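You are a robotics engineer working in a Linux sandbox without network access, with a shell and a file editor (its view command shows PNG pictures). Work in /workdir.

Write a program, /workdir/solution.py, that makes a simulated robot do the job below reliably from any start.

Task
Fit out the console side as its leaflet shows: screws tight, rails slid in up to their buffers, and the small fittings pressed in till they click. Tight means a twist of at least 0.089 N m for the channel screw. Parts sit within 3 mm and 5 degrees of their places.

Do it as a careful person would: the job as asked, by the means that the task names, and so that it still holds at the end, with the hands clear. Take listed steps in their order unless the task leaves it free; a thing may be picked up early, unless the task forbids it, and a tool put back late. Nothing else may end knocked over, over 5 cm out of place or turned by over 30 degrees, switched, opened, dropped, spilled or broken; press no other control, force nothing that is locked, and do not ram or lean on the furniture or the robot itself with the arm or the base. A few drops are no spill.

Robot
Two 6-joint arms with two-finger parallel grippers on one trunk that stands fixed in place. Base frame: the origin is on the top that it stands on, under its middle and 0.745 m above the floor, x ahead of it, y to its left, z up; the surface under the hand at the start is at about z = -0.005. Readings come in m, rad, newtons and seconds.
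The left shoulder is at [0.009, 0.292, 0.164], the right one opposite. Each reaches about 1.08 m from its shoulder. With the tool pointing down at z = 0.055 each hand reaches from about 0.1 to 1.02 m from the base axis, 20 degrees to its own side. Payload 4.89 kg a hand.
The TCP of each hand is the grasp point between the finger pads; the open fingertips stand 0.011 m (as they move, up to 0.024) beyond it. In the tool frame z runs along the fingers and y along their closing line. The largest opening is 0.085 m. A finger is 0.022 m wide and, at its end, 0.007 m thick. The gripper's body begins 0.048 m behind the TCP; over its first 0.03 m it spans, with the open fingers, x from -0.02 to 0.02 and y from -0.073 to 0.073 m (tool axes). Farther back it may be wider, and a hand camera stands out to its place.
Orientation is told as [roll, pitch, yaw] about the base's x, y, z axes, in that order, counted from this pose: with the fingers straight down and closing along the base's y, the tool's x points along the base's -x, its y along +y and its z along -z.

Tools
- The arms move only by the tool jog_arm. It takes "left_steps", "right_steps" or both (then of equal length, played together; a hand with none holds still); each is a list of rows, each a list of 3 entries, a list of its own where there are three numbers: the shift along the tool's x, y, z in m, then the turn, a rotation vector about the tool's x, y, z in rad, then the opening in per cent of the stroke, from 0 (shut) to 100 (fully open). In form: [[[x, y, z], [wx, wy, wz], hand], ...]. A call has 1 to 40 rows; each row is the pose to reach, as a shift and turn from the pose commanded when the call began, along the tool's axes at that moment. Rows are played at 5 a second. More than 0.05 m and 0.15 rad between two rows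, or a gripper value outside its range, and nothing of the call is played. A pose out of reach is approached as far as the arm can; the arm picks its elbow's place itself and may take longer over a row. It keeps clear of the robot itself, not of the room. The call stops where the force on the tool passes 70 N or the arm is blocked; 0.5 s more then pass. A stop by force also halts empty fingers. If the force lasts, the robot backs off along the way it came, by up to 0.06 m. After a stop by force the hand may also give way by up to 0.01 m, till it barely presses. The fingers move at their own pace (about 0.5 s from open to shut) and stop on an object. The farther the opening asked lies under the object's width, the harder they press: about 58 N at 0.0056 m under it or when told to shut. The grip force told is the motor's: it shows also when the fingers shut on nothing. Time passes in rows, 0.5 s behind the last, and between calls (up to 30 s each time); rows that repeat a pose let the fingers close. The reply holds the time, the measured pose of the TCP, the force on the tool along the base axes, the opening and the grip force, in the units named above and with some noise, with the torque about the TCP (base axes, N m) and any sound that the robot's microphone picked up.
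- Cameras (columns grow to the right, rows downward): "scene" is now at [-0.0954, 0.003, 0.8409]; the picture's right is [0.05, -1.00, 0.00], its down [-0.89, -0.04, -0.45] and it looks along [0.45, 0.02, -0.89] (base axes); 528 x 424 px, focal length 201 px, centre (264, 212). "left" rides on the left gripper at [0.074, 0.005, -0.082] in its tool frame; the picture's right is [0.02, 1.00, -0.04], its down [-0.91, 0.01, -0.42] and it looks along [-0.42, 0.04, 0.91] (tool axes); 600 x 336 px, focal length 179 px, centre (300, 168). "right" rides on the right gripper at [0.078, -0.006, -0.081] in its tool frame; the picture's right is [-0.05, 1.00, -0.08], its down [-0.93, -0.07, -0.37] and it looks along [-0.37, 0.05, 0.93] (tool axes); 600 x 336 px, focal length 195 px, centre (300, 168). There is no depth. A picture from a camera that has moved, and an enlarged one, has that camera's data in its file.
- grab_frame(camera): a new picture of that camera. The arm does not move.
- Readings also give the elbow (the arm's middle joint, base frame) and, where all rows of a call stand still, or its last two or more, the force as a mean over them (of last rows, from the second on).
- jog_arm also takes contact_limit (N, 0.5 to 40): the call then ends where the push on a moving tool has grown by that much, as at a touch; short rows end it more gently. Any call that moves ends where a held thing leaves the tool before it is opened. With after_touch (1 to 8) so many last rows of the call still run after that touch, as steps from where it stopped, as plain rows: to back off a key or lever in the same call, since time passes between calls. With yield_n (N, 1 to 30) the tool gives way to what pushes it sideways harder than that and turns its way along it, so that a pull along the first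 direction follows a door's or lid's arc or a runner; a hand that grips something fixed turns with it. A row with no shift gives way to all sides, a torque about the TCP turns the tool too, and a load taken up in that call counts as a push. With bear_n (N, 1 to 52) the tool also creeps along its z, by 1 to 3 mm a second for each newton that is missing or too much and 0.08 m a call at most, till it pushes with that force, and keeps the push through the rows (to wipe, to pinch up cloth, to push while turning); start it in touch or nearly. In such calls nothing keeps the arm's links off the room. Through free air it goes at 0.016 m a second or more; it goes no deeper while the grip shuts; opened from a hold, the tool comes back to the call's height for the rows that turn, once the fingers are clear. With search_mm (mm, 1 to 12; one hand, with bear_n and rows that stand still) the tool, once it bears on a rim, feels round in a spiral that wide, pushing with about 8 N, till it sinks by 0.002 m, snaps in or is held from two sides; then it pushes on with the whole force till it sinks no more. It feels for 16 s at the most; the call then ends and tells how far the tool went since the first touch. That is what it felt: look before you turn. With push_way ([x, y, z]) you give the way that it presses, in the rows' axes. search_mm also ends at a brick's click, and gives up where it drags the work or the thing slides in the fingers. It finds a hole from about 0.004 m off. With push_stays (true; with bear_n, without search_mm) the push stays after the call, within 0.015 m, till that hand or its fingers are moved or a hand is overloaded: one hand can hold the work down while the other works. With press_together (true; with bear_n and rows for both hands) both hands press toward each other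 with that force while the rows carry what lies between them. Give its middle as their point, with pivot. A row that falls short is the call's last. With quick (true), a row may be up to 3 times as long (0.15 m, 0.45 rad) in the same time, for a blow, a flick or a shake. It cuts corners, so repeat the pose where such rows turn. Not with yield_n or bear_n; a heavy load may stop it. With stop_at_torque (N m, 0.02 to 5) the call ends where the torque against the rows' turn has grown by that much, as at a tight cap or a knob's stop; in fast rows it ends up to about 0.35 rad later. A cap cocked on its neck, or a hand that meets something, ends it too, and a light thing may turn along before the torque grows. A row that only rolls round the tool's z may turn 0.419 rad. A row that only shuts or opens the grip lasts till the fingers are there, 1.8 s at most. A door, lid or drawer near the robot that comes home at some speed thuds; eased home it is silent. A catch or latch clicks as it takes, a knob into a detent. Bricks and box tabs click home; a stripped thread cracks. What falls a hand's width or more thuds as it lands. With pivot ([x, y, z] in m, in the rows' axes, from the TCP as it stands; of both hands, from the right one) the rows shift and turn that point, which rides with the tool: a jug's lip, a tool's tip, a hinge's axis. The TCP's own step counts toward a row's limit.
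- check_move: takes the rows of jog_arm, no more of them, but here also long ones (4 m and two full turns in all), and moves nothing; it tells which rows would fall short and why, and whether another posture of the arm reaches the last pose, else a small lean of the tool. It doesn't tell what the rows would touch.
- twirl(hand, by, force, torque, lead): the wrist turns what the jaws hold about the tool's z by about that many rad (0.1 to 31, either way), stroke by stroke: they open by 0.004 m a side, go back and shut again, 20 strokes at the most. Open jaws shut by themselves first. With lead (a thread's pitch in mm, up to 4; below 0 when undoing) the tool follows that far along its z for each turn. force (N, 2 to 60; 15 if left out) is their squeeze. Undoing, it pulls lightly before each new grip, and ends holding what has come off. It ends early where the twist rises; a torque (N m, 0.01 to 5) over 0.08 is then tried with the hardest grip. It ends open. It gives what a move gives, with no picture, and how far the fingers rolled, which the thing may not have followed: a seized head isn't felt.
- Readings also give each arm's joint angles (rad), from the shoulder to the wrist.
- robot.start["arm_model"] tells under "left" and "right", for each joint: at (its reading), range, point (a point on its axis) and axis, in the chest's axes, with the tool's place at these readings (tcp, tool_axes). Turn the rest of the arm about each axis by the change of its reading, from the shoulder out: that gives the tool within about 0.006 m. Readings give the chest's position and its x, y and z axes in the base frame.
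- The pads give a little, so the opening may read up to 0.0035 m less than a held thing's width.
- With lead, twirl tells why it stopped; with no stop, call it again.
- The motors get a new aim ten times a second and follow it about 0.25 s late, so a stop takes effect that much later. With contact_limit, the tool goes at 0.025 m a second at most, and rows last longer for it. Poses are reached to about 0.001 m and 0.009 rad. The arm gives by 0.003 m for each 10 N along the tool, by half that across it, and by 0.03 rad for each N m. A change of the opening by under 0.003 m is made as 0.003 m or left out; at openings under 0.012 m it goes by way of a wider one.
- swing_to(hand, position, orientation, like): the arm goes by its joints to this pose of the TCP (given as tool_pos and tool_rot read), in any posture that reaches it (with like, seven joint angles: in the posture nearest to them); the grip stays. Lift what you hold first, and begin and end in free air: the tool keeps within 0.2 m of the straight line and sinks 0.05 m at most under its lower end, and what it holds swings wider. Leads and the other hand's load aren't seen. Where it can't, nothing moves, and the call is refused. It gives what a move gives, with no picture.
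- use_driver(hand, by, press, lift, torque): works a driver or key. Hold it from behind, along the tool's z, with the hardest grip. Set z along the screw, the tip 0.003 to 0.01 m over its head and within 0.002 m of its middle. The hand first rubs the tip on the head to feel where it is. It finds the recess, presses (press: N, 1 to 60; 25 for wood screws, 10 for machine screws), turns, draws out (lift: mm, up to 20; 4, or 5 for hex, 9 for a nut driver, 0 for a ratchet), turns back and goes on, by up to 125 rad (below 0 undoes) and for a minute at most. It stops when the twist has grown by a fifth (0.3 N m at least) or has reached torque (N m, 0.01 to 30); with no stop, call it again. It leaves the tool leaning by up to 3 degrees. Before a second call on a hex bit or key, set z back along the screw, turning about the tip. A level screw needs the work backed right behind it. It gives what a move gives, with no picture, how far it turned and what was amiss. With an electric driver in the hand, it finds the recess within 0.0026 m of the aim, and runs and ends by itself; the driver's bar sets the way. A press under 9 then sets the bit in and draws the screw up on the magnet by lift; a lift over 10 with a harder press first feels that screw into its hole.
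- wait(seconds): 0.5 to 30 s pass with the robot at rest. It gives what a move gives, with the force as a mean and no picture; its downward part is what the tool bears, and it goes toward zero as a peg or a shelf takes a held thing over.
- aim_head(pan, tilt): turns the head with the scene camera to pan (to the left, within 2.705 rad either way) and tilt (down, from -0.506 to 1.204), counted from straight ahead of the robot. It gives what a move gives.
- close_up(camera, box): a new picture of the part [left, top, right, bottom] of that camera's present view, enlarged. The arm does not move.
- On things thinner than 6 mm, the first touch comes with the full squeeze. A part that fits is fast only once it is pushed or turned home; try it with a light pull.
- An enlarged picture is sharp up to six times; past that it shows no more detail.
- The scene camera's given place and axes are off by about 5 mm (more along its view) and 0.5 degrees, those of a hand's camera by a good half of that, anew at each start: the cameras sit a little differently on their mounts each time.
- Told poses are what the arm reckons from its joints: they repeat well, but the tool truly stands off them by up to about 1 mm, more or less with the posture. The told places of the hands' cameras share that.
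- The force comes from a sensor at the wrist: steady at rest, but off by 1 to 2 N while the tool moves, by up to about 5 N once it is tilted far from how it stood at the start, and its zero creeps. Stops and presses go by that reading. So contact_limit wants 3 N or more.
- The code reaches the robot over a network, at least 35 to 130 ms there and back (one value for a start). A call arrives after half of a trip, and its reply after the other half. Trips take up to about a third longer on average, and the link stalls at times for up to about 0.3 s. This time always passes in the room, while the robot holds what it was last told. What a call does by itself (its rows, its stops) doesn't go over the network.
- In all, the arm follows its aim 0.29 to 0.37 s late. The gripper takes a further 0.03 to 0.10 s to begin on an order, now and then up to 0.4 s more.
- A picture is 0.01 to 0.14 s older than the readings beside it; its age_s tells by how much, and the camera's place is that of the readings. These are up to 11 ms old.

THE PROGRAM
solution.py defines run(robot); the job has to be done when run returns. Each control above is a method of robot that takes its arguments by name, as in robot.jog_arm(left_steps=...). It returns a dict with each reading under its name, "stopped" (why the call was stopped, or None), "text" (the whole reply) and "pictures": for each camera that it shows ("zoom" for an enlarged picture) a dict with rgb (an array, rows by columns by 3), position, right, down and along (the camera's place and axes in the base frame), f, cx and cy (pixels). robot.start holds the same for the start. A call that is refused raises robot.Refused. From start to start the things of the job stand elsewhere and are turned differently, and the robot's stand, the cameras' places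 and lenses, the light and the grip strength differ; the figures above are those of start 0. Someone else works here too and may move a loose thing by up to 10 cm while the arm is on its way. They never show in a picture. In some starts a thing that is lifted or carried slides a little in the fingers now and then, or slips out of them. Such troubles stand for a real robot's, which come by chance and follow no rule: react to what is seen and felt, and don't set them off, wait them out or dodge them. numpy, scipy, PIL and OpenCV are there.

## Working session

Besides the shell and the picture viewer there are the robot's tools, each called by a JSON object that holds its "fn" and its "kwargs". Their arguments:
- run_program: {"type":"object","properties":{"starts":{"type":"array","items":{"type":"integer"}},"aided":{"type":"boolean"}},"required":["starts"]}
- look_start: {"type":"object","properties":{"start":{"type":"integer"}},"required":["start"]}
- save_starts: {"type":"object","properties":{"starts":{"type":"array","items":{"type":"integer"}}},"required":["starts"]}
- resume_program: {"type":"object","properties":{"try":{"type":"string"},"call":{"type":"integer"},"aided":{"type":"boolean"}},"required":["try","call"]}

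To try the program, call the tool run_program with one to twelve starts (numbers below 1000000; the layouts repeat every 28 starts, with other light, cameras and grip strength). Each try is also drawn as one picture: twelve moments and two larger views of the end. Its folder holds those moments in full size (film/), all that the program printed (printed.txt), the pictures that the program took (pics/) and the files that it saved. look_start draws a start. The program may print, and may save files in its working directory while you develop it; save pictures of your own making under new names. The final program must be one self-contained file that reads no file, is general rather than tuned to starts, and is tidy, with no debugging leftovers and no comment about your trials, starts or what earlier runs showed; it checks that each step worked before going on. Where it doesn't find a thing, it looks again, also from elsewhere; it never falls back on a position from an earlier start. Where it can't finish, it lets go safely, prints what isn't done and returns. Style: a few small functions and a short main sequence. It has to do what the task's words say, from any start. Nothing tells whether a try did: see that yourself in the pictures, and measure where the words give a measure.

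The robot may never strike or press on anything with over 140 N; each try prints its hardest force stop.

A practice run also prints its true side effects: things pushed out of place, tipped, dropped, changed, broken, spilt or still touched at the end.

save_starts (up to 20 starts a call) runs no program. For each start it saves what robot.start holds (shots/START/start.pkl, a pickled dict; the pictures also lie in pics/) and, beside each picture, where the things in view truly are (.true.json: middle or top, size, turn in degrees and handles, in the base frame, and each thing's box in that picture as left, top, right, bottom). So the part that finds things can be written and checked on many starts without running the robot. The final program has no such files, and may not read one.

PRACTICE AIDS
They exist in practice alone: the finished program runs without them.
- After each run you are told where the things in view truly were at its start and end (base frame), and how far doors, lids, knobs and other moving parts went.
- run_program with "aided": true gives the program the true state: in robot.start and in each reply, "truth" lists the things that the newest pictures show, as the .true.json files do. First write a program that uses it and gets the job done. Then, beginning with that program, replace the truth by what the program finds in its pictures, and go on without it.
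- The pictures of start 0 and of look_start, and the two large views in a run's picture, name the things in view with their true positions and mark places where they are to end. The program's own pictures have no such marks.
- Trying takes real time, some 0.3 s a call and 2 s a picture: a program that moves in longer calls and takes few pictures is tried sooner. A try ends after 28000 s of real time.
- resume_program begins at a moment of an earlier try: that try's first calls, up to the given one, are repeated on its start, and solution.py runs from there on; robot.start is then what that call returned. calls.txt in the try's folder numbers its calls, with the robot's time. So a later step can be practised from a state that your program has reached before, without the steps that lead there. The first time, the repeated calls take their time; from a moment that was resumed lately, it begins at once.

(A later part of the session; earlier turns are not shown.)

{"fn": "run_program", "kwargs": {"starts": [393,396,397,399,402,404,407,410,412,414,416,418], "aided": false}}

```text
start 393: the program ran to its end; ended at 1284 s after 881 calls; force stops 0; side effects: none; picture: runs/070_start393/film.png
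truly, at the start (base frame, m): runner channel middle [0.182, 0.4, 0.003], turned -87.0 degrees; runner rail middle [0.348, 0.404, 0.012], turned -98.0 degrees; runner channel middle [0.274, 0.405, 0.003], turned -94.0 degrees; runner rail middle [0.426, 0.404, 0.012], turned -85.0 degrees; runner buffer middle [0.281, -0.175, 0.017], turned -84.0 degrees; release catch middle [0.321, -0.199, 0.011], turned -91.0 degrees; panel clip middle [0.276, -0.258, 0.011], turned -1.0 degrees; runner buffer middle [0.267, -0.215, 0.017], turned -86.0 degrees; release catch middle [0.319, -0.289, 0.011], turned -91.0 degrees; panel clip middle [0.274, -0.323, 0.011], turned -1.0 degrees; channel screw middle [0.23, -0.167, 0.008], turned -91.0 degrees; channel screw middle [0.229, -0.217, 0.008], turned -91.0 degrees; channel screw middle [0.228, -0.267, 0.008], turned -91.0 degrees; channel screw middle [0.226, -0.317, 0.008], turned -91.0 degrees; electric cross screwdriver middle [0.509, -0.27, 0.149], turned -129.0 degrees; way bar (green end pushed in: it drives in; red: o middle [0.505, -0.267, 0.099], slid to 0.005 (shut -0.005, open 0.005)
truly, at the end (base frame, m): runner channel middle [0.352, 0.092, 0.036], turned -91.0 degrees; runner rail middle [0.262, 0.103, 0.048], turned -91.0 degrees; runner channel middle [0.261, 0.094, 0.036], turned -91.0 degrees; runner rail middle [0.352, 0.101, 0.048], turned -91.0 degrees; runner buffer middle [0.259, -0.019, 0.046], turned -91.0 degrees; release catch middle [0.263, 0.153, 0.052], turned -91.0 degrees; panel clip middle [0.258, -0.058, 0.038], turned 88.0 degrees; runner buffer middle [0.349, -0.021, 0.046], turned -92.0 degrees; release catch middle [0.353, 0.151, 0.052], turned -91.0 degrees; panel clip middle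 [0.348, -0.06, 0.038], turned 89.0 degrees; fluted dowel middle [0.415, 0.179, 0.035], turned -106.0 degrees; fluted dowel middle [0.413, 0.069, 0.035], turned -92.0 degrees; fluted dowel middle [0.411, -0.041, 0.035], turned -90.0 degrees; console side leaflet middle [0.582, 0.242, 0.123], turned -87.0 degrees; console side middle [0.306, 0.072, 0.023], turned -91.0 degrees; cross screwdriver middle [0.562, -0.205, 0.091], turned -129.0 degrees
truly, parts that move: way bar (green end pushed in: it drives in; red: o slides from -5 (shut) to 5 (open) mm: 5 at the start, 5 to 5 on the way, 5 at the end; electric cross screwdriver shaft turns from 0 (shut) to 360 (open) degrees: 0.1 at the start, -7522.4 to 0.1 on the way, -7522.4 at the end
The console side is fitted out.

start 396: the program ran to its end; ended at 1207 s after 822 calls; force stops 0; side effects: none; picture: runs/070_start396/film.png
truly, at the start (base frame, m): runner channel middle [0.186, 0.399, 0.004], turned -81.0 degrees; runner rail middle [0.324, 0.408, 0.013], turned -81.0 degrees; runner channel middle [0.256, 0.406, 0.004], turned -85.0 degrees; runner rail middle [0.398, 0.459, 0.012], turned -62.0 degrees; runner buffer middle [0.265, -0.145, 0.018], turned -86.0 degrees; release catch middle [0.327, -0.193, 0.012], turned -87.0 degrees; panel clip middle [0.287, -0.255, 0.012], turned 3.0 degrees; runner buffer middle [0.284, -0.185, 0.018], turned -95.0 degrees; release catch middle [0.332, -0.283, 0.012], turned -87.0 degrees; panel clip middle [0.29, -0.32, 0.012], turned 3.0 degrees; channel screw middle [0.234, -0.168, 0.009], turned -87.0 degrees; channel screw middle [0.237, -0.218, 0.009], turned -87.0 degrees; channel screw middle [0.239, -0.268, 0.009], turned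 -87.0 degrees; channel screw middle [0.242, -0.318, 0.009], turned -87.0 degrees; electric cross screwdriver middle [0.441, -0.323, 0.15], turned -72.0 degrees; cross screwdriver middle [0.416, -0.243, 0.092], turned -72.0 degrees
truly, at the end (base frame, m): runner channel middle [0.336, 0.099, 0.037], turned -87.0 degrees; runner rail middle [0.246, 0.104, 0.049], turned -87.0 degrees; runner channel middle [0.246, 0.094, 0.037], turned -87.0 degrees; runner rail middle [0.335, 0.108, 0.049], turned -87.0 degrees; runner buffer middle [0.252, -0.019, 0.046], turned -87.0 degrees; release catch middle [0.332, 0.158, 0.053], turned -87.0 degrees; panel clip middle [0.254, -0.058, 0.039], turned 93.0 degrees; runner buffer middle [0.342, -0.014, 0.046], turned -87.0 degrees; release catch middle [0.243, 0.154, 0.053], turned -87.0 degrees; panel clip middle [0.344, -0.053, 0.039], turned 93.0 degrees; channel screw middle [0.242, 0.164, 0.032], turned -133.0 degrees; fluted dowel middle [0.393, 0.191, 0.036], turned -91.0 degrees; fluted dowel middle [0.399, 0.081, 0.036], turned -85.0 degrees; fluted dowel middle [0.405, -0.028, 0.036], turned -84.0 degrees; console side leaflet middle [0.584, 0.176, 0.124], turned -92.0 degrees; console side middle [0.292, 0.076, 0.024], turned -87.0 degrees
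truly, parts that move: way bar (green end pushed in: it drives in; red: o slides from -5 (shut) to 5 (open) mm: 5 at the start, 5 to 5 on the way, 5 at the end
The console side is fitted out.

start 397: the program ran to its end; ended at 1349 s after 845 calls; force stops 0; side effects: none; picture: runs/070_start397/film.png
truly, at the start (base frame, m): runner channel middle [0.234, 0.343, 0.009], turned -95.0 degrees; runner rail middle [0.427, 0.362, 0.018], turned -87.0 degrees; runner channel middle [0.344, 0.316, 0.009], turned -95.0 degrees; runner rail middle [0.492, 0.3, 0.018], turned -96.0 degrees; runner buffer middle [0.266, -0.221, 0.023], turned -87.0 degrees; release catch middle [0.304, -0.266, 0.017], turned -98.0 degrees; panel clip middle [0.252, -0.32, 0.017], turned -8.0 degrees; runner buffer middle [0.257, -0.273, 0.023], turned -88.0 degrees; release catch middle [0.291, -0.356, 0.017], turned -98.0 degrees; panel clip middle [0.243, -0.384, 0.017], turned -8.0 degrees; cross screwdriver middle [0.448, -0.322, 0.097], turned -109.0 degrees; console side leaflet middle [0.608, 0.065, 0.129], turned -94.0 degrees; electric cross screwdriver middle [0.42, -0.401, 0.155], turned -109.0 degrees; console side middle [0.323, 0.004, 0.029], turned -98.0 degrees; way bar (green end pushed in: it drives in; red: o middle [0.415, -0.4, 0.105], slid to 0.005 (shut -0.005, open 0.005); tool block middle [0.435, -0.361, 0.031], turned -109.0 degrees
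truly, at the end (base frame, m): runner channel middle [0.37, 0.018, 0.042], turned -98.0 degrees; runner rail middle [0.37, 0.027, 0.054], turned -98.0 degrees; runner channel middle [0.281, 0.03, 0.042], turned -98.0 degrees; runner rail middle [0.282, 0.039, 0.054], turned -98.0 degrees; runner buffer middle [0.265, -0.081, 0.051], turned -98.0 degrees; release catch middle [0.289, 0.089, 0.058], turned -98.0 degrees; panel clip middle [0.259, -0.12, 0.043], turned 82.0 degrees; runner buffer middle [0.353, -0.094, 0.051], turned -98.0 degrees; release catch middle [0.378, 0.076, 0.058], turned -98.0 degrees; panel clip middle [0.348, -0.133, 0.043], turned 82.0 degrees; channel screw middle [0.291, 0.1, 0.037], turned -160.0 degrees; fluted dowel middle [0.444, 0.097, 0.041], turned -85.0 degrees; fluted dowel middle [0.428, -0.012, 0.041], turned -99.0 degrees; fluted dowel middle [0.412, -0.121, 0.041], turned -97.0 degrees; console side leaflet middle [0.608, 0.065, 0.129], turned -94.0 degrees; console side middle [0.322, 0.003, 0.029], turned -98.0 degrees
truly, parts that move: way bar (green end pushed in: it drives in; red: o slides from -5 (shut) to 5 (open) mm: 5 at the start, 5 to 5 on the way, 5 at the end; electric cross screwdriver shaft turns from 0 (shut) to 360 (open) degrees: 0.1 at the start, -7535.7 to 0.1 on the way, -7535.7 at the end
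The console side is fitted out.

start 399: the program ran to its end; ended at 1307 s after 865 calls; force stops 0; side effects: none; picture: runs/070_start399/film.png
truly, at the start (base frame, m): runner channel middle [0.131, 0.214, 0.007], turned -76.0 degrees; runner rail middle [0.311, 0.271, 0.016], turned -68.0 degrees; runner channel middle [0.222, 0.248, 0.007], turned -73.0 degrees; runner rail middle [0.376, 0.282, 0.016], turned -75.0 degrees; runner buffer middle [0.372, -0.319, 0.021], turned -75.0 degrees; release catch middle [0.423, -0.326, 0.015], turned -76.0 degrees; panel clip middle [0.395, -0.395, 0.015], turned 14.0 degrees; runner buffer middle [0.376, -0.352, 0.021], turned -74.0 degrees; release catch middle [0.445, -0.413, 0.015], turned -76.0 degrees; panel clip middle [0.411, -0.458, 0.015], turned 14.0 degrees; fluted dowel middle [0.278, -0.305, 0.013], turned -76.0 degrees; fluted dowel middle [0.288, -0.344, 0.013], turned -76.0 degrees; fluted dowel middle [0.298, -0.383, 0.013], turned -76.0 degrees; fluted dowel middle [0.308, -0.422, 0.013], turned -76.0 degrees; fluted dowel middle [0.317, -0.461, 0.013], turned -76.0 degrees; fluted dowel middle [0.327, -0.499, 0.013], turned -76.0 degrees
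truly, at the end (base frame, m): runner channel middle [0.376, -0.038, 0.04], turned -76.0 degrees; runner rail middle [0.285, -0.05, 0.052], turned -76.0 degrees; runner channel middle [0.288, -0.059, 0.04], turned -76.0 degrees; runner rail middle [0.374, -0.028, 0.052], turned -76.0 degrees; runner buffer middle [0.316, -0.169, 0.049], turned -76.0 degrees; release catch middle [0.273, -0.002, 0.056], turned -76.0 degrees; panel clip middle [0.325, -0.207, 0.041], turned 104.0 degrees; runner buffer middle [0.403, -0.147, 0.049], turned -76.0 degrees; release catch middle [0.362, 0.021, 0.056], turned -76.0 degrees; panel clip middle [0.412, -0.185, 0.041], turned -76.0 degrees; channel screw middle [0.271, 0.009, 0.035], turned -107.0 degrees; channel screw middle [0.299, -0.103, 0.035], turned -112.0 degrees; fluted dowel middle [0.414, 0.064, 0.039], turned -66.0 degrees; fluted dowel middle [0.441, -0.043, 0.038], turned -77.0 degrees; console side middle [0.337, -0.069, 0.027], turned -76.0 degrees; console side leaflet middle [0.602, 0.106, 0.127], turned -71.0 degrees
truly, parts that move: way bar (green end pushed in: it drives in; red: o slides from -5 (shut) to 5 (open) mm: 5 at the start, 5 to 5 on the way, 5 at the end; electric cross screwdriver shaft turns from 0 (shut) to 360 (open) degrees: 0.1 at the start, -7590.6 to 0.1 on the way, -7590.6 at the end
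A fresh attempt with the dowel: the dowel does not click in.
The console side is fitted out.

start 402: the program ran to its end; ended at 1286 s after 862 calls; force stops 0; side effects: none; picture: runs/070_start402/film.png
truly, at the start (base frame, m): runner channel middle [0.223, 0.373, 0.012], turned -102.0 degrees; runner rail middle [0.395, 0.355, 0.021], turned -90.0 degrees; runner channel middle [0.328, 0.355, 0.012], turned -95.0 degrees; runner rail middle [0.503, 0.328, 0.017], turned -95.0 degrees; runner buffer middle [0.286, -0.196, 0.025], turned -95.0 degrees; release catch middle [0.312, -0.239, 0.02], turned -96.0 degrees; panel clip middle [0.262, -0.295, 0.02], turned -6.0 degrees; runner buffer middle [0.267, -0.246, 0.025], turned -90.0 degrees; release catch middle [0.303, -0.329, 0.02], turned -96.0 degrees; panel clip middle [0.256, -0.359, 0.02], turned -6.0 degrees; channel screw middle [0.223, -0.2, 0.017], turned -96.0 degrees; channel screw middle [0.218, -0.25, 0.017], turned -96.0 degrees; channel screw middle [0.214, -0.3, 0.017], turned -96.0 degrees; channel screw middle [0.209, -0.35, 0.017], turned -96.0 degrees; electric cross screwdriver middle [0.453, -0.353, 0.158], turned -117.0 degrees; way bar (green end pushed in: it drives in; red: o middle [0.449, -0.351, 0.107], slid to 0.005 (shut -0.005, open 0.005)
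truly, at the end (base frame, m): runner channel middle [0.365, 0.047, 0.045], turned -96.0 degrees; runner rail middle [0.276, 0.066, 0.056], turned -96.0 degrees; runner channel middle [0.276, 0.056, 0.045], turned -96.0 degrees; runner rail middle [0.365, 0.057, 0.056], turned -96.0 degrees; runner buffer middle [0.265, -0.056, 0.054], turned -96.0 degrees; release catch middle [0.281, 0.115, 0.06], turned -96.0 degrees; panel clip middle [0.26, -0.095, 0.046], turned 84.0 degrees; runner buffer middle [0.354, -0.065, 0.054], turned -96.0 degrees; release catch middle [0.37, 0.106, 0.06], turned -96.0 degrees; panel clip middle [0.35, -0.104, 0.046], turned 85.0 degrees; fluted dowel middle [0.435, 0.13, 0.043], turned -93.0 degrees; fluted dowel middle [0.425, 0.02, 0.043], turned -97.0 degrees; fluted dowel middle [0.414, -0.089, 0.043], turned -94.0 degrees; console side leaflet middle [0.623, 0.132, 0.131], turned -98.0 degrees; console side middle [0.318, 0.031, 0.032], turned -96.0 degrees; cross screwdriver middle [0.493, -0.279, 0.1], turned -118.0 degrees
truly, parts that move: way bar (green end pushed in: it drives in; red: o slides from -5 (shut) to 5 (open) mm: 5 at the start, 5 to 5 on the way, 5 at the end; electric cross screwdriver shaft turns from 0 (shut) to 360 (open) degrees: 0.1 at the start, -7542.6 to 0.1 on the way, -7542.6 at the end
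The console side is fitted out.

start 404: the program ran to its end; ended at 1235 s after 862 calls; force stops 0; side effects: none; picture: runs/070_start404/film.png
truly, at the start (base frame, m): runner channel middle [0.061, 0.21, 0.004], turned -83.0 degrees; runner rail middle [0.224, 0.241, 0.013], turned -79.0 degrees; runner channel middle [0.14, 0.232, 0.004], turned -84.0 degrees; runner rail middle [0.294, 0.264, 0.013], turned -79.0 degrees; runner buffer middle [0.286, -0.294, 0.018], turned -71.0 degrees; release catch middle [0.326, -0.349, 0.012], turned -77.0 degrees; panel clip middle [0.297, -0.417, 0.012], turned 13.0 degrees; runner buffer middle [0.277, -0.335, 0.018], turned -88.0 degrees; release catch middle [0.346, -0.436, 0.012], turned -77.0 degrees; panel clip middle [0.311, -0.48, 0.012], turned 13.0 degrees; channel screw middle [0.23, -0.34, 0.009], turned -77.0 degrees; channel screw middle [0.241, -0.389, 0.009], turned -77.0 degrees; channel screw middle [0.252, -0.438, 0.009], turned -77.0 degrees; channel screw middle [0.263, -0.486, 0.009], turned -77.0 degrees; fluted dowel middle [0.191, -0.364, 0.01], turned -77.0 degrees; fluted dowel middle [0.2, -0.403, 0.01], turned -77.0 degrees
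truly, at the end (base frame, m): runner channel middle [0.285, -0.059, 0.037], turned -77.0 degrees; runner rail middle [0.283, -0.051, 0.048], turned -77.0 degrees; runner channel middle [0.197, -0.08, 0.037], turned -77.0 degrees; runner rail middle [0.195, -0.071, 0.048], turned -77.0 degrees; runner buffer middle [0.223, -0.19, 0.046], turned -77.0 degrees; release catch middle [0.184, -0.022, 0.053], turned -77.0 degrees; panel clip middle [0.231, -0.228, 0.038], turned 103.0 degrees; runner buffer middle [0.31, -0.17, 0.046], turned -77.0 degrees; release catch middle [0.272, -0.003, 0.053], turned -77.0 degrees; panel clip middle [0.319, -0.208, 0.038], turned 103.0 degrees; channel screw middle [0.182, -0.011, 0.031], turned -115.0 degrees; channel screw middle [0.207, -0.123, 0.031], turned -114.0 degrees; fluted dowel middle [0.326, 0.041, 0.035], turned -63.0 degrees; fluted dowel middle [0.35, -0.066, 0.035], turned -66.0 degrees; console side leaflet middle [0.489, 0.087, 0.124], turned -74.0 degrees; console side middle [0.246, -0.09, 0.024], turned -77.0 degrees
truly, parts that move: way bar (green end pushed in: it drives in; red: o slides from -5 (shut) to 5 (open) mm: 5 at the start, 5 to 5 on the way, 5 at the end; electric cross screwdriver shaft turns from 0 (shut) to 360 (open) degrees: 0.1 at the start, -7597.5 to 0.1 on the way, -7597.5 at the end
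The console side is fitted out.

start 407: the program ran to its end; ended at 1470 s after 870 calls; force stops 0; side effects: none; picture: runs/070_start407/film.png
truly, at the start (base frame, m): runner channel middle [0.135, 0.233, 0.004], turned -65.0 degrees; runner rail middle [0.304, 0.28, 0.014], turned -83.0 degrees; runner channel middle [0.217, 0.26, 0.004], turned -71.0 degrees; runner rail middle [0.386, 0.286, 0.014], turned -86.0 degrees; runner buffer middle [0.366, -0.267, 0.018], turned -101.0 degrees; release catch middle [0.39, -0.322, 0.013], turned -79.0 degrees; panel clip middle [0.358, -0.39, 0.013], turned 11.0 degrees; runner buffer middle [0.334, -0.304, 0.018], turned -73.0 degrees; release catch middle [0.407, -0.41, 0.013], turned -79.0 degrees; panel clip middle [0.371, -0.453, 0.013], turned 11.0 degrees; channel screw middle [0.313, -0.409, 0.01], turned -79.0 degrees; channel screw middle [0.323, -0.458, 0.01], turned -79.0 degrees; fluted dowel middle [0.247, -0.294, 0.011], turned -79.0 degrees; fluted dowel middle [0.255, -0.333, 0.011], turned -79.0 degrees; electric cross screwdriver middle [0.572, -0.343, 0.151], turned -115.0 degrees; console side leaflet middle [0.591, 0.039, 0.124], turned -72.0 degrees
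truly, at the end (base frame, m): runner channel middle [0.358, -0.032, 0.037], turned -79.0 degrees; runner rail middle [0.268, -0.04, 0.049], turned -79.0 degrees; runner channel middle [0.27, -0.05, 0.037], turned -79.0 degrees; runner rail middle [0.356, -0.023, 0.049], turned -79.0 degrees; runner buffer middle [0.291, -0.161, 0.047], turned -79.0 degrees; release catch middle [0.258, 0.009, 0.053], turned -79.0 degrees; panel clip middle [0.299, -0.199, 0.039], turned 101.0 degrees; runner buffer middle [0.38, -0.143, 0.047], turned -79.0 degrees; release catch middle [0.347, 0.026, 0.053], turned -79.0 degrees; panel clip middle [0.387, -0.181, 0.039], turned 102.0 degrees; fluted dowel middle [0.402, 0.067, 0.037], turned -66.0 degrees; fluted dowel middle [0.423, -0.041, 0.036], turned -74.0 degrees; console side leaflet middle [0.591, 0.039, 0.124], turned -72.0 degrees; console side middle [0.318, -0.062, 0.025], turned -79.0 degrees; cross screwdriver middle [0.608, -0.267, 0.093], turned -115.0 degrees; electric cross screwdriver middle [0.572, -0.344, 0.151], turned -115.0 degrees
truly, parts that move: way bar (green end pushed in: it drives in; red: o slides from -5 (shut) to 5 (open) mm: 5 at the start, 5 to 5 on the way, 5 at the end
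A fresh attempt with the dowel: the dowel does not click in.
The console side is fitted out.

start 410: the program ran to its end; ended at 1335 s after 890 calls; force stops 0; side effects: none; picture: runs/070_start410/film.png
truly, at the start (base frame, m): runner channel middle [0.182, 0.403, 0.009], turned -93.0 degrees; runner rail middle [0.342, 0.399, 0.018], turned -84.0 degrees; runner channel middle [0.274, 0.406, 0.009], turned -88.0 degrees; runner rail middle [0.423, 0.405, 0.018], turned -95.0 degrees; runner buffer middle [0.297, -0.155, 0.022], turned -93.0 degrees; release catch middle [0.345, -0.192, 0.017], turned -88.0 degrees; panel clip middle [0.303, -0.254, 0.017], turned 2.0 degrees; runner buffer middle [0.301, -0.194, 0.022], turned -88.0 degrees; release catch middle [0.348, -0.282, 0.017], turned -88.0 degrees; panel clip middle [0.306, -0.319, 0.017], turned 2.0 degrees; electric cross screwdriver middle [0.482, -0.27, 0.155], turned -105.0 degrees; way bar (green end pushed in: it drives in; red: o middle [0.478, -0.269, 0.104], slid to 0.005 (shut -0.005, open 0.005); cross screwdriver middle [0.505, -0.189, 0.097], turned -105.0 degrees; electric cross screwdriver shaft middle [0.483, -0.27, 0.051], turned to 0.1 degrees (shut 0.0, open 360.0); tool block middle [0.495, -0.229, 0.031], turned -105.0 degrees; console side leaflet middle [0.605, 0.212, 0.129], turned -83.0 degrees
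truly, at the end (base frame, m): runner channel middle [0.36, 0.099, 0.042], turned -88.0 degrees; runner rail middle [0.27, 0.105, 0.053], turned -88.0 degrees; runner channel middle [0.27, 0.096, 0.042], turned -88.0 degrees; runner rail middle [0.359, 0.108, 0.053], turned -88.0 degrees; runner buffer middle [0.274, -0.017, 0.051], turned -88.0 degrees; release catch middle [0.268, 0.155, 0.058], turned -88.0 degrees; panel clip middle [0.275, -0.056, 0.043], turned 92.0 degrees; runner buffer middle [0.364, -0.014, 0.051], turned -87.0 degrees; release catch middle [0.357, 0.158, 0.058], turned -88.0 degrees; panel clip middle [0.365, -0.053, 0.043], turned 92.0 degrees; fluted dowel middle [0.419, 0.19, 0.04], turned -88.0 degrees; fluted dowel middle [0.422, 0.08, 0.041], turned -85.0 degrees; fluted dowel middle [0.426, -0.03, 0.04], turned -99.0 degrees; console side leaflet middle [0.605, 0.212, 0.129], turned -83.0 degrees; console side middle [0.316, 0.076, 0.029], turned -88.0 degrees; cross screwdriver middle [0.505, -0.189, 0.097], turned -105.0 degrees
truly, parts that move: way bar (green end pushed in: it drives in; red: o slides from -5 (shut) to 5 (open) mm: 5 at the start, 5 to 5 on the way, 5 at the end; electric cross screwdriver shaft turns from 0 (shut) to 360 (open) degrees: 0.1 at the start, -7542.1 to 0.1 on the way, -7542.1 at the end
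The console side is fitted out.

start 412: the program ran to its end; ended at 1544 s after 966 calls; force stops 0; side effects: none; picture: runs/070_start412/film.png
truly, at the start (base frame, m): runner channel middle [0.192, 0.388, 0.009], turned -89.0 degrees; runner rail middle [0.362, 0.399, 0.018], turned -91.0 degrees; runner channel middle [0.277, 0.38, 0.009], turned -81.0 degrees; runner rail middle [0.437, 0.41, 0.018], turned -85.0 degrees; runner buffer middle [0.363, -0.144, 0.022], turned -92.0 degrees; release catch middle [0.391, -0.206, 0.017], turned -85.0 degrees; panel clip middle [0.352, -0.269, 0.017], turned 5.0 degrees; runner buffer middle [0.339, -0.224, 0.022], turned -105.0 degrees; release catch middle [0.399, -0.295, 0.017], turned -85.0 degrees; panel clip middle [0.358, -0.334, 0.017], turned 5.0 degrees; channel screw middle [0.297, -0.184, 0.014], turned -85.0 degrees; channel screw middle [0.305, -0.283, 0.014], turned -85.0 degrees; fluted dowel middle [0.251, -0.163, 0.015], turned -85.0 degrees; fluted dowel middle [0.255, -0.203, 0.015], turned -85.0 degrees; fluted dowel middle [0.258, -0.242, 0.015], turned -85.0 degrees; fluted dowel middle [0.262, -0.282, 0.015], turned -85.0 degrees
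truly, at the end (base frame, m): runner channel middle [0.39, 0.087, 0.042], turned -85.0 degrees; runner rail middle [0.3, 0.088, 0.053], turned -85.0 degrees; runner channel middle [0.3, 0.079, 0.042], turned -85.0 degrees; runner rail middle [0.389, 0.096, 0.053], turned -85.0 degrees; runner buffer middle [0.31, -0.034, 0.051], turned -85.0 degrees; release catch middle [0.295, 0.138, 0.058], turned -85.0 degrees; panel clip middle [0.313, -0.073, 0.043], turned 94.0 degrees; runner buffer middle [0.4, -0.026, 0.051], turned -85.0 degrees; release catch middle [0.385, 0.146, 0.058], turned -85.0 degrees; panel clip middle [0.403, -0.065, 0.043], turned 95.0 degrees; fluted dowel middle [0.444, 0.181, 0.041], turned -91.0 degrees; fluted dowel middle [0.453, 0.071, 0.04], turned -76.0 degrees; console side leaflet middle [0.617, 0.148, 0.129], turned -79.0 degrees; console side middle [0.347, 0.062, 0.029], turned -85.0 degrees; cross screwdriver middle [0.508, -0.228, 0.097], turned -104.0 degrees
truly, parts that move: way bar (green end pushed in: it drives in; red: o slides from -5 (shut) to 5 (open) mm: 5 at the start, 5 to 5 on the way, 5 at the end; electric cross screwdriver shaft turns from 0 (shut) to 360 (open) degrees: 0.1 at the start, -1839 to 0.1 on the way, -1839 at the end
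A fresh attempt with the dowel: the dowel does not click in.
A fresh attempt with the dowel: the dowel does not click in.
The console side is fitted out.

start 414: the program ran to its end; ended at 1337 s after 824 calls; force stops 0; side effects: none; picture: runs/070_start414/film.png
truly, at the start (base frame, m): runner channel middle [0.223, 0.394, 0.005], turned -89.0 degrees; runner rail middle [0.404, 0.359, 0.014], turned -92.0 degrees; runner channel middle [0.334, 0.377, 0.005], turned -92.0 degrees; runner rail middle [0.473, 0.377, 0.014], turned -88.0 degrees; runner buffer middle [0.262, -0.166, 0.019], turned -96.0 degrees; release catch middle [0.319, -0.222, 0.013], turned -95.0 degrees; panel clip middle [0.27, -0.278, 0.013], turned -5.0 degrees; runner buffer middle [0.28, -0.235, 0.019], turned -99.0 degrees; release catch middle [0.311, -0.311, 0.013], turned -95.0 degrees; panel clip middle [0.265, -0.343, 0.013], turned -5.0 degrees; channel screw middle [0.229, -0.184, 0.01], turned -95.0 degrees; channel screw middle [0.225, -0.234, 0.01], turned -95.0 degrees; electric cross screwdriver middle [0.431, -0.331, 0.151], turned -77.0 degrees; console side leaflet middle [0.589, 0.036, 0.125], turned -100.0 degrees; way bar (green end pushed in: it drives in; red: o middle [0.427, -0.332, 0.101], slid to 0.005 (shut -0.005, open 0.005); cross screwdriver middle [0.413, -0.249, 0.093], turned -77.0 degrees
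truly, at the end (base frame, m): runner channel middle [0.367, 0.067, 0.038], turned -95.0 degrees; runner rail middle [0.277, 0.083, 0.05], turned -95.0 degrees; runner channel middle [0.277, 0.074, 0.038], turned -95.0 degrees; runner rail middle [0.367, 0.077, 0.05], turned -95.0 degrees; runner buffer middle [0.267, -0.038, 0.047], turned -95.0 degrees; release catch middle [0.371, 0.126, 0.054], turned -95.0 degrees; panel clip middle [0.265, -0.077, 0.039], turned 85.0 degrees; runner buffer middle [0.358, -0.046, 0.047], turned -95.0 degrees; release catch middle [0.281, 0.133, 0.054], turned -95.0 degrees; panel clip middle [0.354, -0.084, 0.039], turned 85.0 degrees; fluted dowel middle [0.427, 0.041, 0.037], turned -92.0 degrees; fluted dowel middle [0.436, 0.151, 0.037], turned -94.0 degrees; fluted dowel middle [0.418, -0.068, 0.037], turned -95.0 degrees; console side leaflet middle [0.589, 0.036, 0.125], turned -100.0 degrees; console side middle [0.32, 0.05, 0.025], turned -95.0 degrees; cross screwdriver middle [0.413, -0.249, 0.093], turned -77.0 degrees
truly, parts that move: way bar (green end pushed in: it drives in; red: o slides from -5 (shut) to 5 (open) mm: 5 at the start, 5 to 5 on the way, 5 at the end; electric cross screwdriver shaft turns from 0 (shut) to 360 (open) degrees: 0.1 at the start, 0.1 to 0.1 on the way, 0.1 at the end
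The console side is fitted out.

start 416: the program ran to its end; ended at 1491 s after 911 calls; force stops 0; side effects: none; picture: runs/070_start416/film.png
truly, at the start (base frame, m): runner channel middle [0.274, 0.35, 0.007], turned -94.0 degrees; runner rail middle [0.413, 0.312, 0.016], turned -94.0 degrees; runner channel middle [0.345, 0.341, 0.007], turned -98.0 degrees; runner rail middle [0.491, 0.343, 0.016], turned -99.0 degrees; runner buffer middle [0.266, -0.227, 0.021], turned -90.0 degrees; release catch middle [0.306, -0.267, 0.015], turned -99.0 degrees; panel clip middle [0.253, -0.32, 0.015], turned -9.0 degrees; runner buffer middle [0.26, -0.272, 0.021], turned -102.0 degrees; release catch middle [0.292, -0.356, 0.015], turned -99.0 degrees; panel clip middle [0.243, -0.384, 0.015], turned -9.0 degrees; channel screw middle [0.219, -0.224, 0.012], turned -99.0 degrees; electric cross screwdriver middle [0.43, -0.336, 0.153], turned -82.0 degrees; way bar (green end pushed in: it drives in; red: o middle [0.425, -0.337, 0.103], slid to 0.005 (shut -0.005, open 0.005); cross screwdriver middle [0.419, -0.253, 0.095], turned -82.0 degrees; tool block middle [0.425, -0.294, 0.029], turned -82.0 degrees; console side middle [0.326, 0.002, 0.027], turned -99.0 degrees
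truly, at the end (base frame, m): runner channel middle [0.373, 0.016, 0.043], turned -99.0 degrees; runner rail middle [0.287, 0.038, 0.059], turned -99.0 degrees; runner channel middle [0.285, 0.029, 0.047], turned -99.0 degrees; runner rail middle [0.376, 0.025, 0.055], turned -99.0 degrees; runner buffer middle [0.268, -0.082, 0.056], turned -99.0 degrees; release catch middle [0.295, 0.087, 0.063], turned -99.0 degrees; panel clip middle [0.262, -0.121, 0.048], turned 81.0 degrees; runner buffer middle [0.357, -0.096, 0.053], turned -99.0 degrees; release catch middle [0.383, 0.074, 0.059], turned -99.0 degrees; panel clip middle [0.351, -0.134, 0.045], turned 81.0 degrees; fluted dowel middle [0.448, 0.095, 0.039], turned -85.0 degrees; fluted dowel middle [0.432, -0.014, 0.039], turned -84.0 degrees; fluted dowel middle [0.415, -0.123, 0.039], turned -99.0 degrees; console side leaflet middle [0.633, 0.112, 0.127], turned -93.0 degrees; console side middle [0.325, 0.002, 0.032], turned -99.0 degrees; cross screwdriver middle [0.419, -0.253, 0.095], turned -82.0 degrees
truly, parts that move: way bar (green end pushed in: it drives in; red: o slides from -5 (shut) to 5 (open) mm: 5 at the start, 5 to 5 on the way, 5 at the end; electric cross screwdriver shaft turns from 0 (shut) to 360 (open) degrees: 0.1 at the start, 0.1 to 0.1 on the way, 0.1 at the end
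A fresh attempt with the dowel: the dowel does not click in.
The console side is fitted out.

start 418: the program ran to its end; ended at 1267 s after 886 calls; force stops 0; side effects: none; picture: runs/070_start418/film.png
truly, at the start (base frame, m): runner channel middle [0.228, 0.376, 0.008], turned -94.0 degrees; runner rail middle [0.386, 0.366, 0.017], turned -97.0 degrees; runner channel middle [0.304, 0.378, 0.008], turned -91.0 degrees; runner rail middle [0.481, 0.347, 0.017], turned -94.0 degrees; runner buffer middle [0.295, -0.174, 0.021], turned -86.0 degrees; release catch middle [0.297, -0.233, 0.016], turned -96.0 degrees; panel clip middle [0.246, -0.288, 0.016], turned -6.0 degrees; runner buffer middle [0.256, -0.243, 0.021], turned -90.0 degrees; release catch middle [0.287, -0.322, 0.016], turned -96.0 degrees; panel clip middle [0.239, -0.352, 0.016], turned -6.0 degrees; fluted dowel middle [0.168, -0.163, 0.014], turned -96.0 degrees; fluted dowel middle [0.164, -0.203, 0.014], turned -96.0 degrees; fluted dowel middle [0.16, -0.243, 0.014], turned -96.0 degrees; fluted dowel middle [0.155, -0.283, 0.014], turned -96.0 degrees; fluted dowel middle [0.151, -0.322, 0.014], turned -96.0 degrees; fluted dowel middle [0.147, -0.362, 0.014], turned -96.0 degrees
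truly, at the end (base frame, m): runner channel middle [0.353, 0.054, 0.041], turned -96.0 degrees; runner rail middle [0.264, 0.073, 0.052], turned -96.0 degrees; runner channel middle [0.263, 0.064, 0.041], turned -96.0 degrees; runner rail middle [0.353, 0.063, 0.052], turned -96.0 degrees; runner buffer middle [0.251, -0.049, 0.05], turned -96.0 degrees; release catch middle [0.269, 0.122, 0.056], turned -96.0 degrees; panel clip middle [0.247, -0.087, 0.042], turned 84.0 degrees; runner buffer middle [0.34, -0.058, 0.05], turned -96.0 degrees; release catch middle [0.359, 0.113, 0.056], turned -96.0 degrees; panel clip middle [0.336, -0.097, 0.042], turned 84.0 degrees; fluted dowel middle [0.424, 0.136, 0.039], turned -96.0 degrees; fluted dowel middle [0.412, 0.026, 0.039], turned -94.0 degrees; fluted dowel middle [0.4, -0.083, 0.039], turned -98.0 degrees; console side leaflet middle [0.601, 0.154, 0.127], turned -103.0 degrees; console side middle [0.306, 0.038, 0.028], turned -96.0 degrees; cross screwdriver middle [0.438, -0.24, 0.096], turned -114.0 degrees
truly, parts that move: electric cross screwdriver shaft turns from 0 (shut) to 360 (open) degrees: 0.1 at the start, -1859.2 to 0.1 on the way, -1859.2 at the end; way bar (green end pushed in: it drives in; red: o slides from -5 (shut) to 5 (open) mm: 5 at the start, 5 to 5 on the way, 5 at the end
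The console side is fitted out.
```

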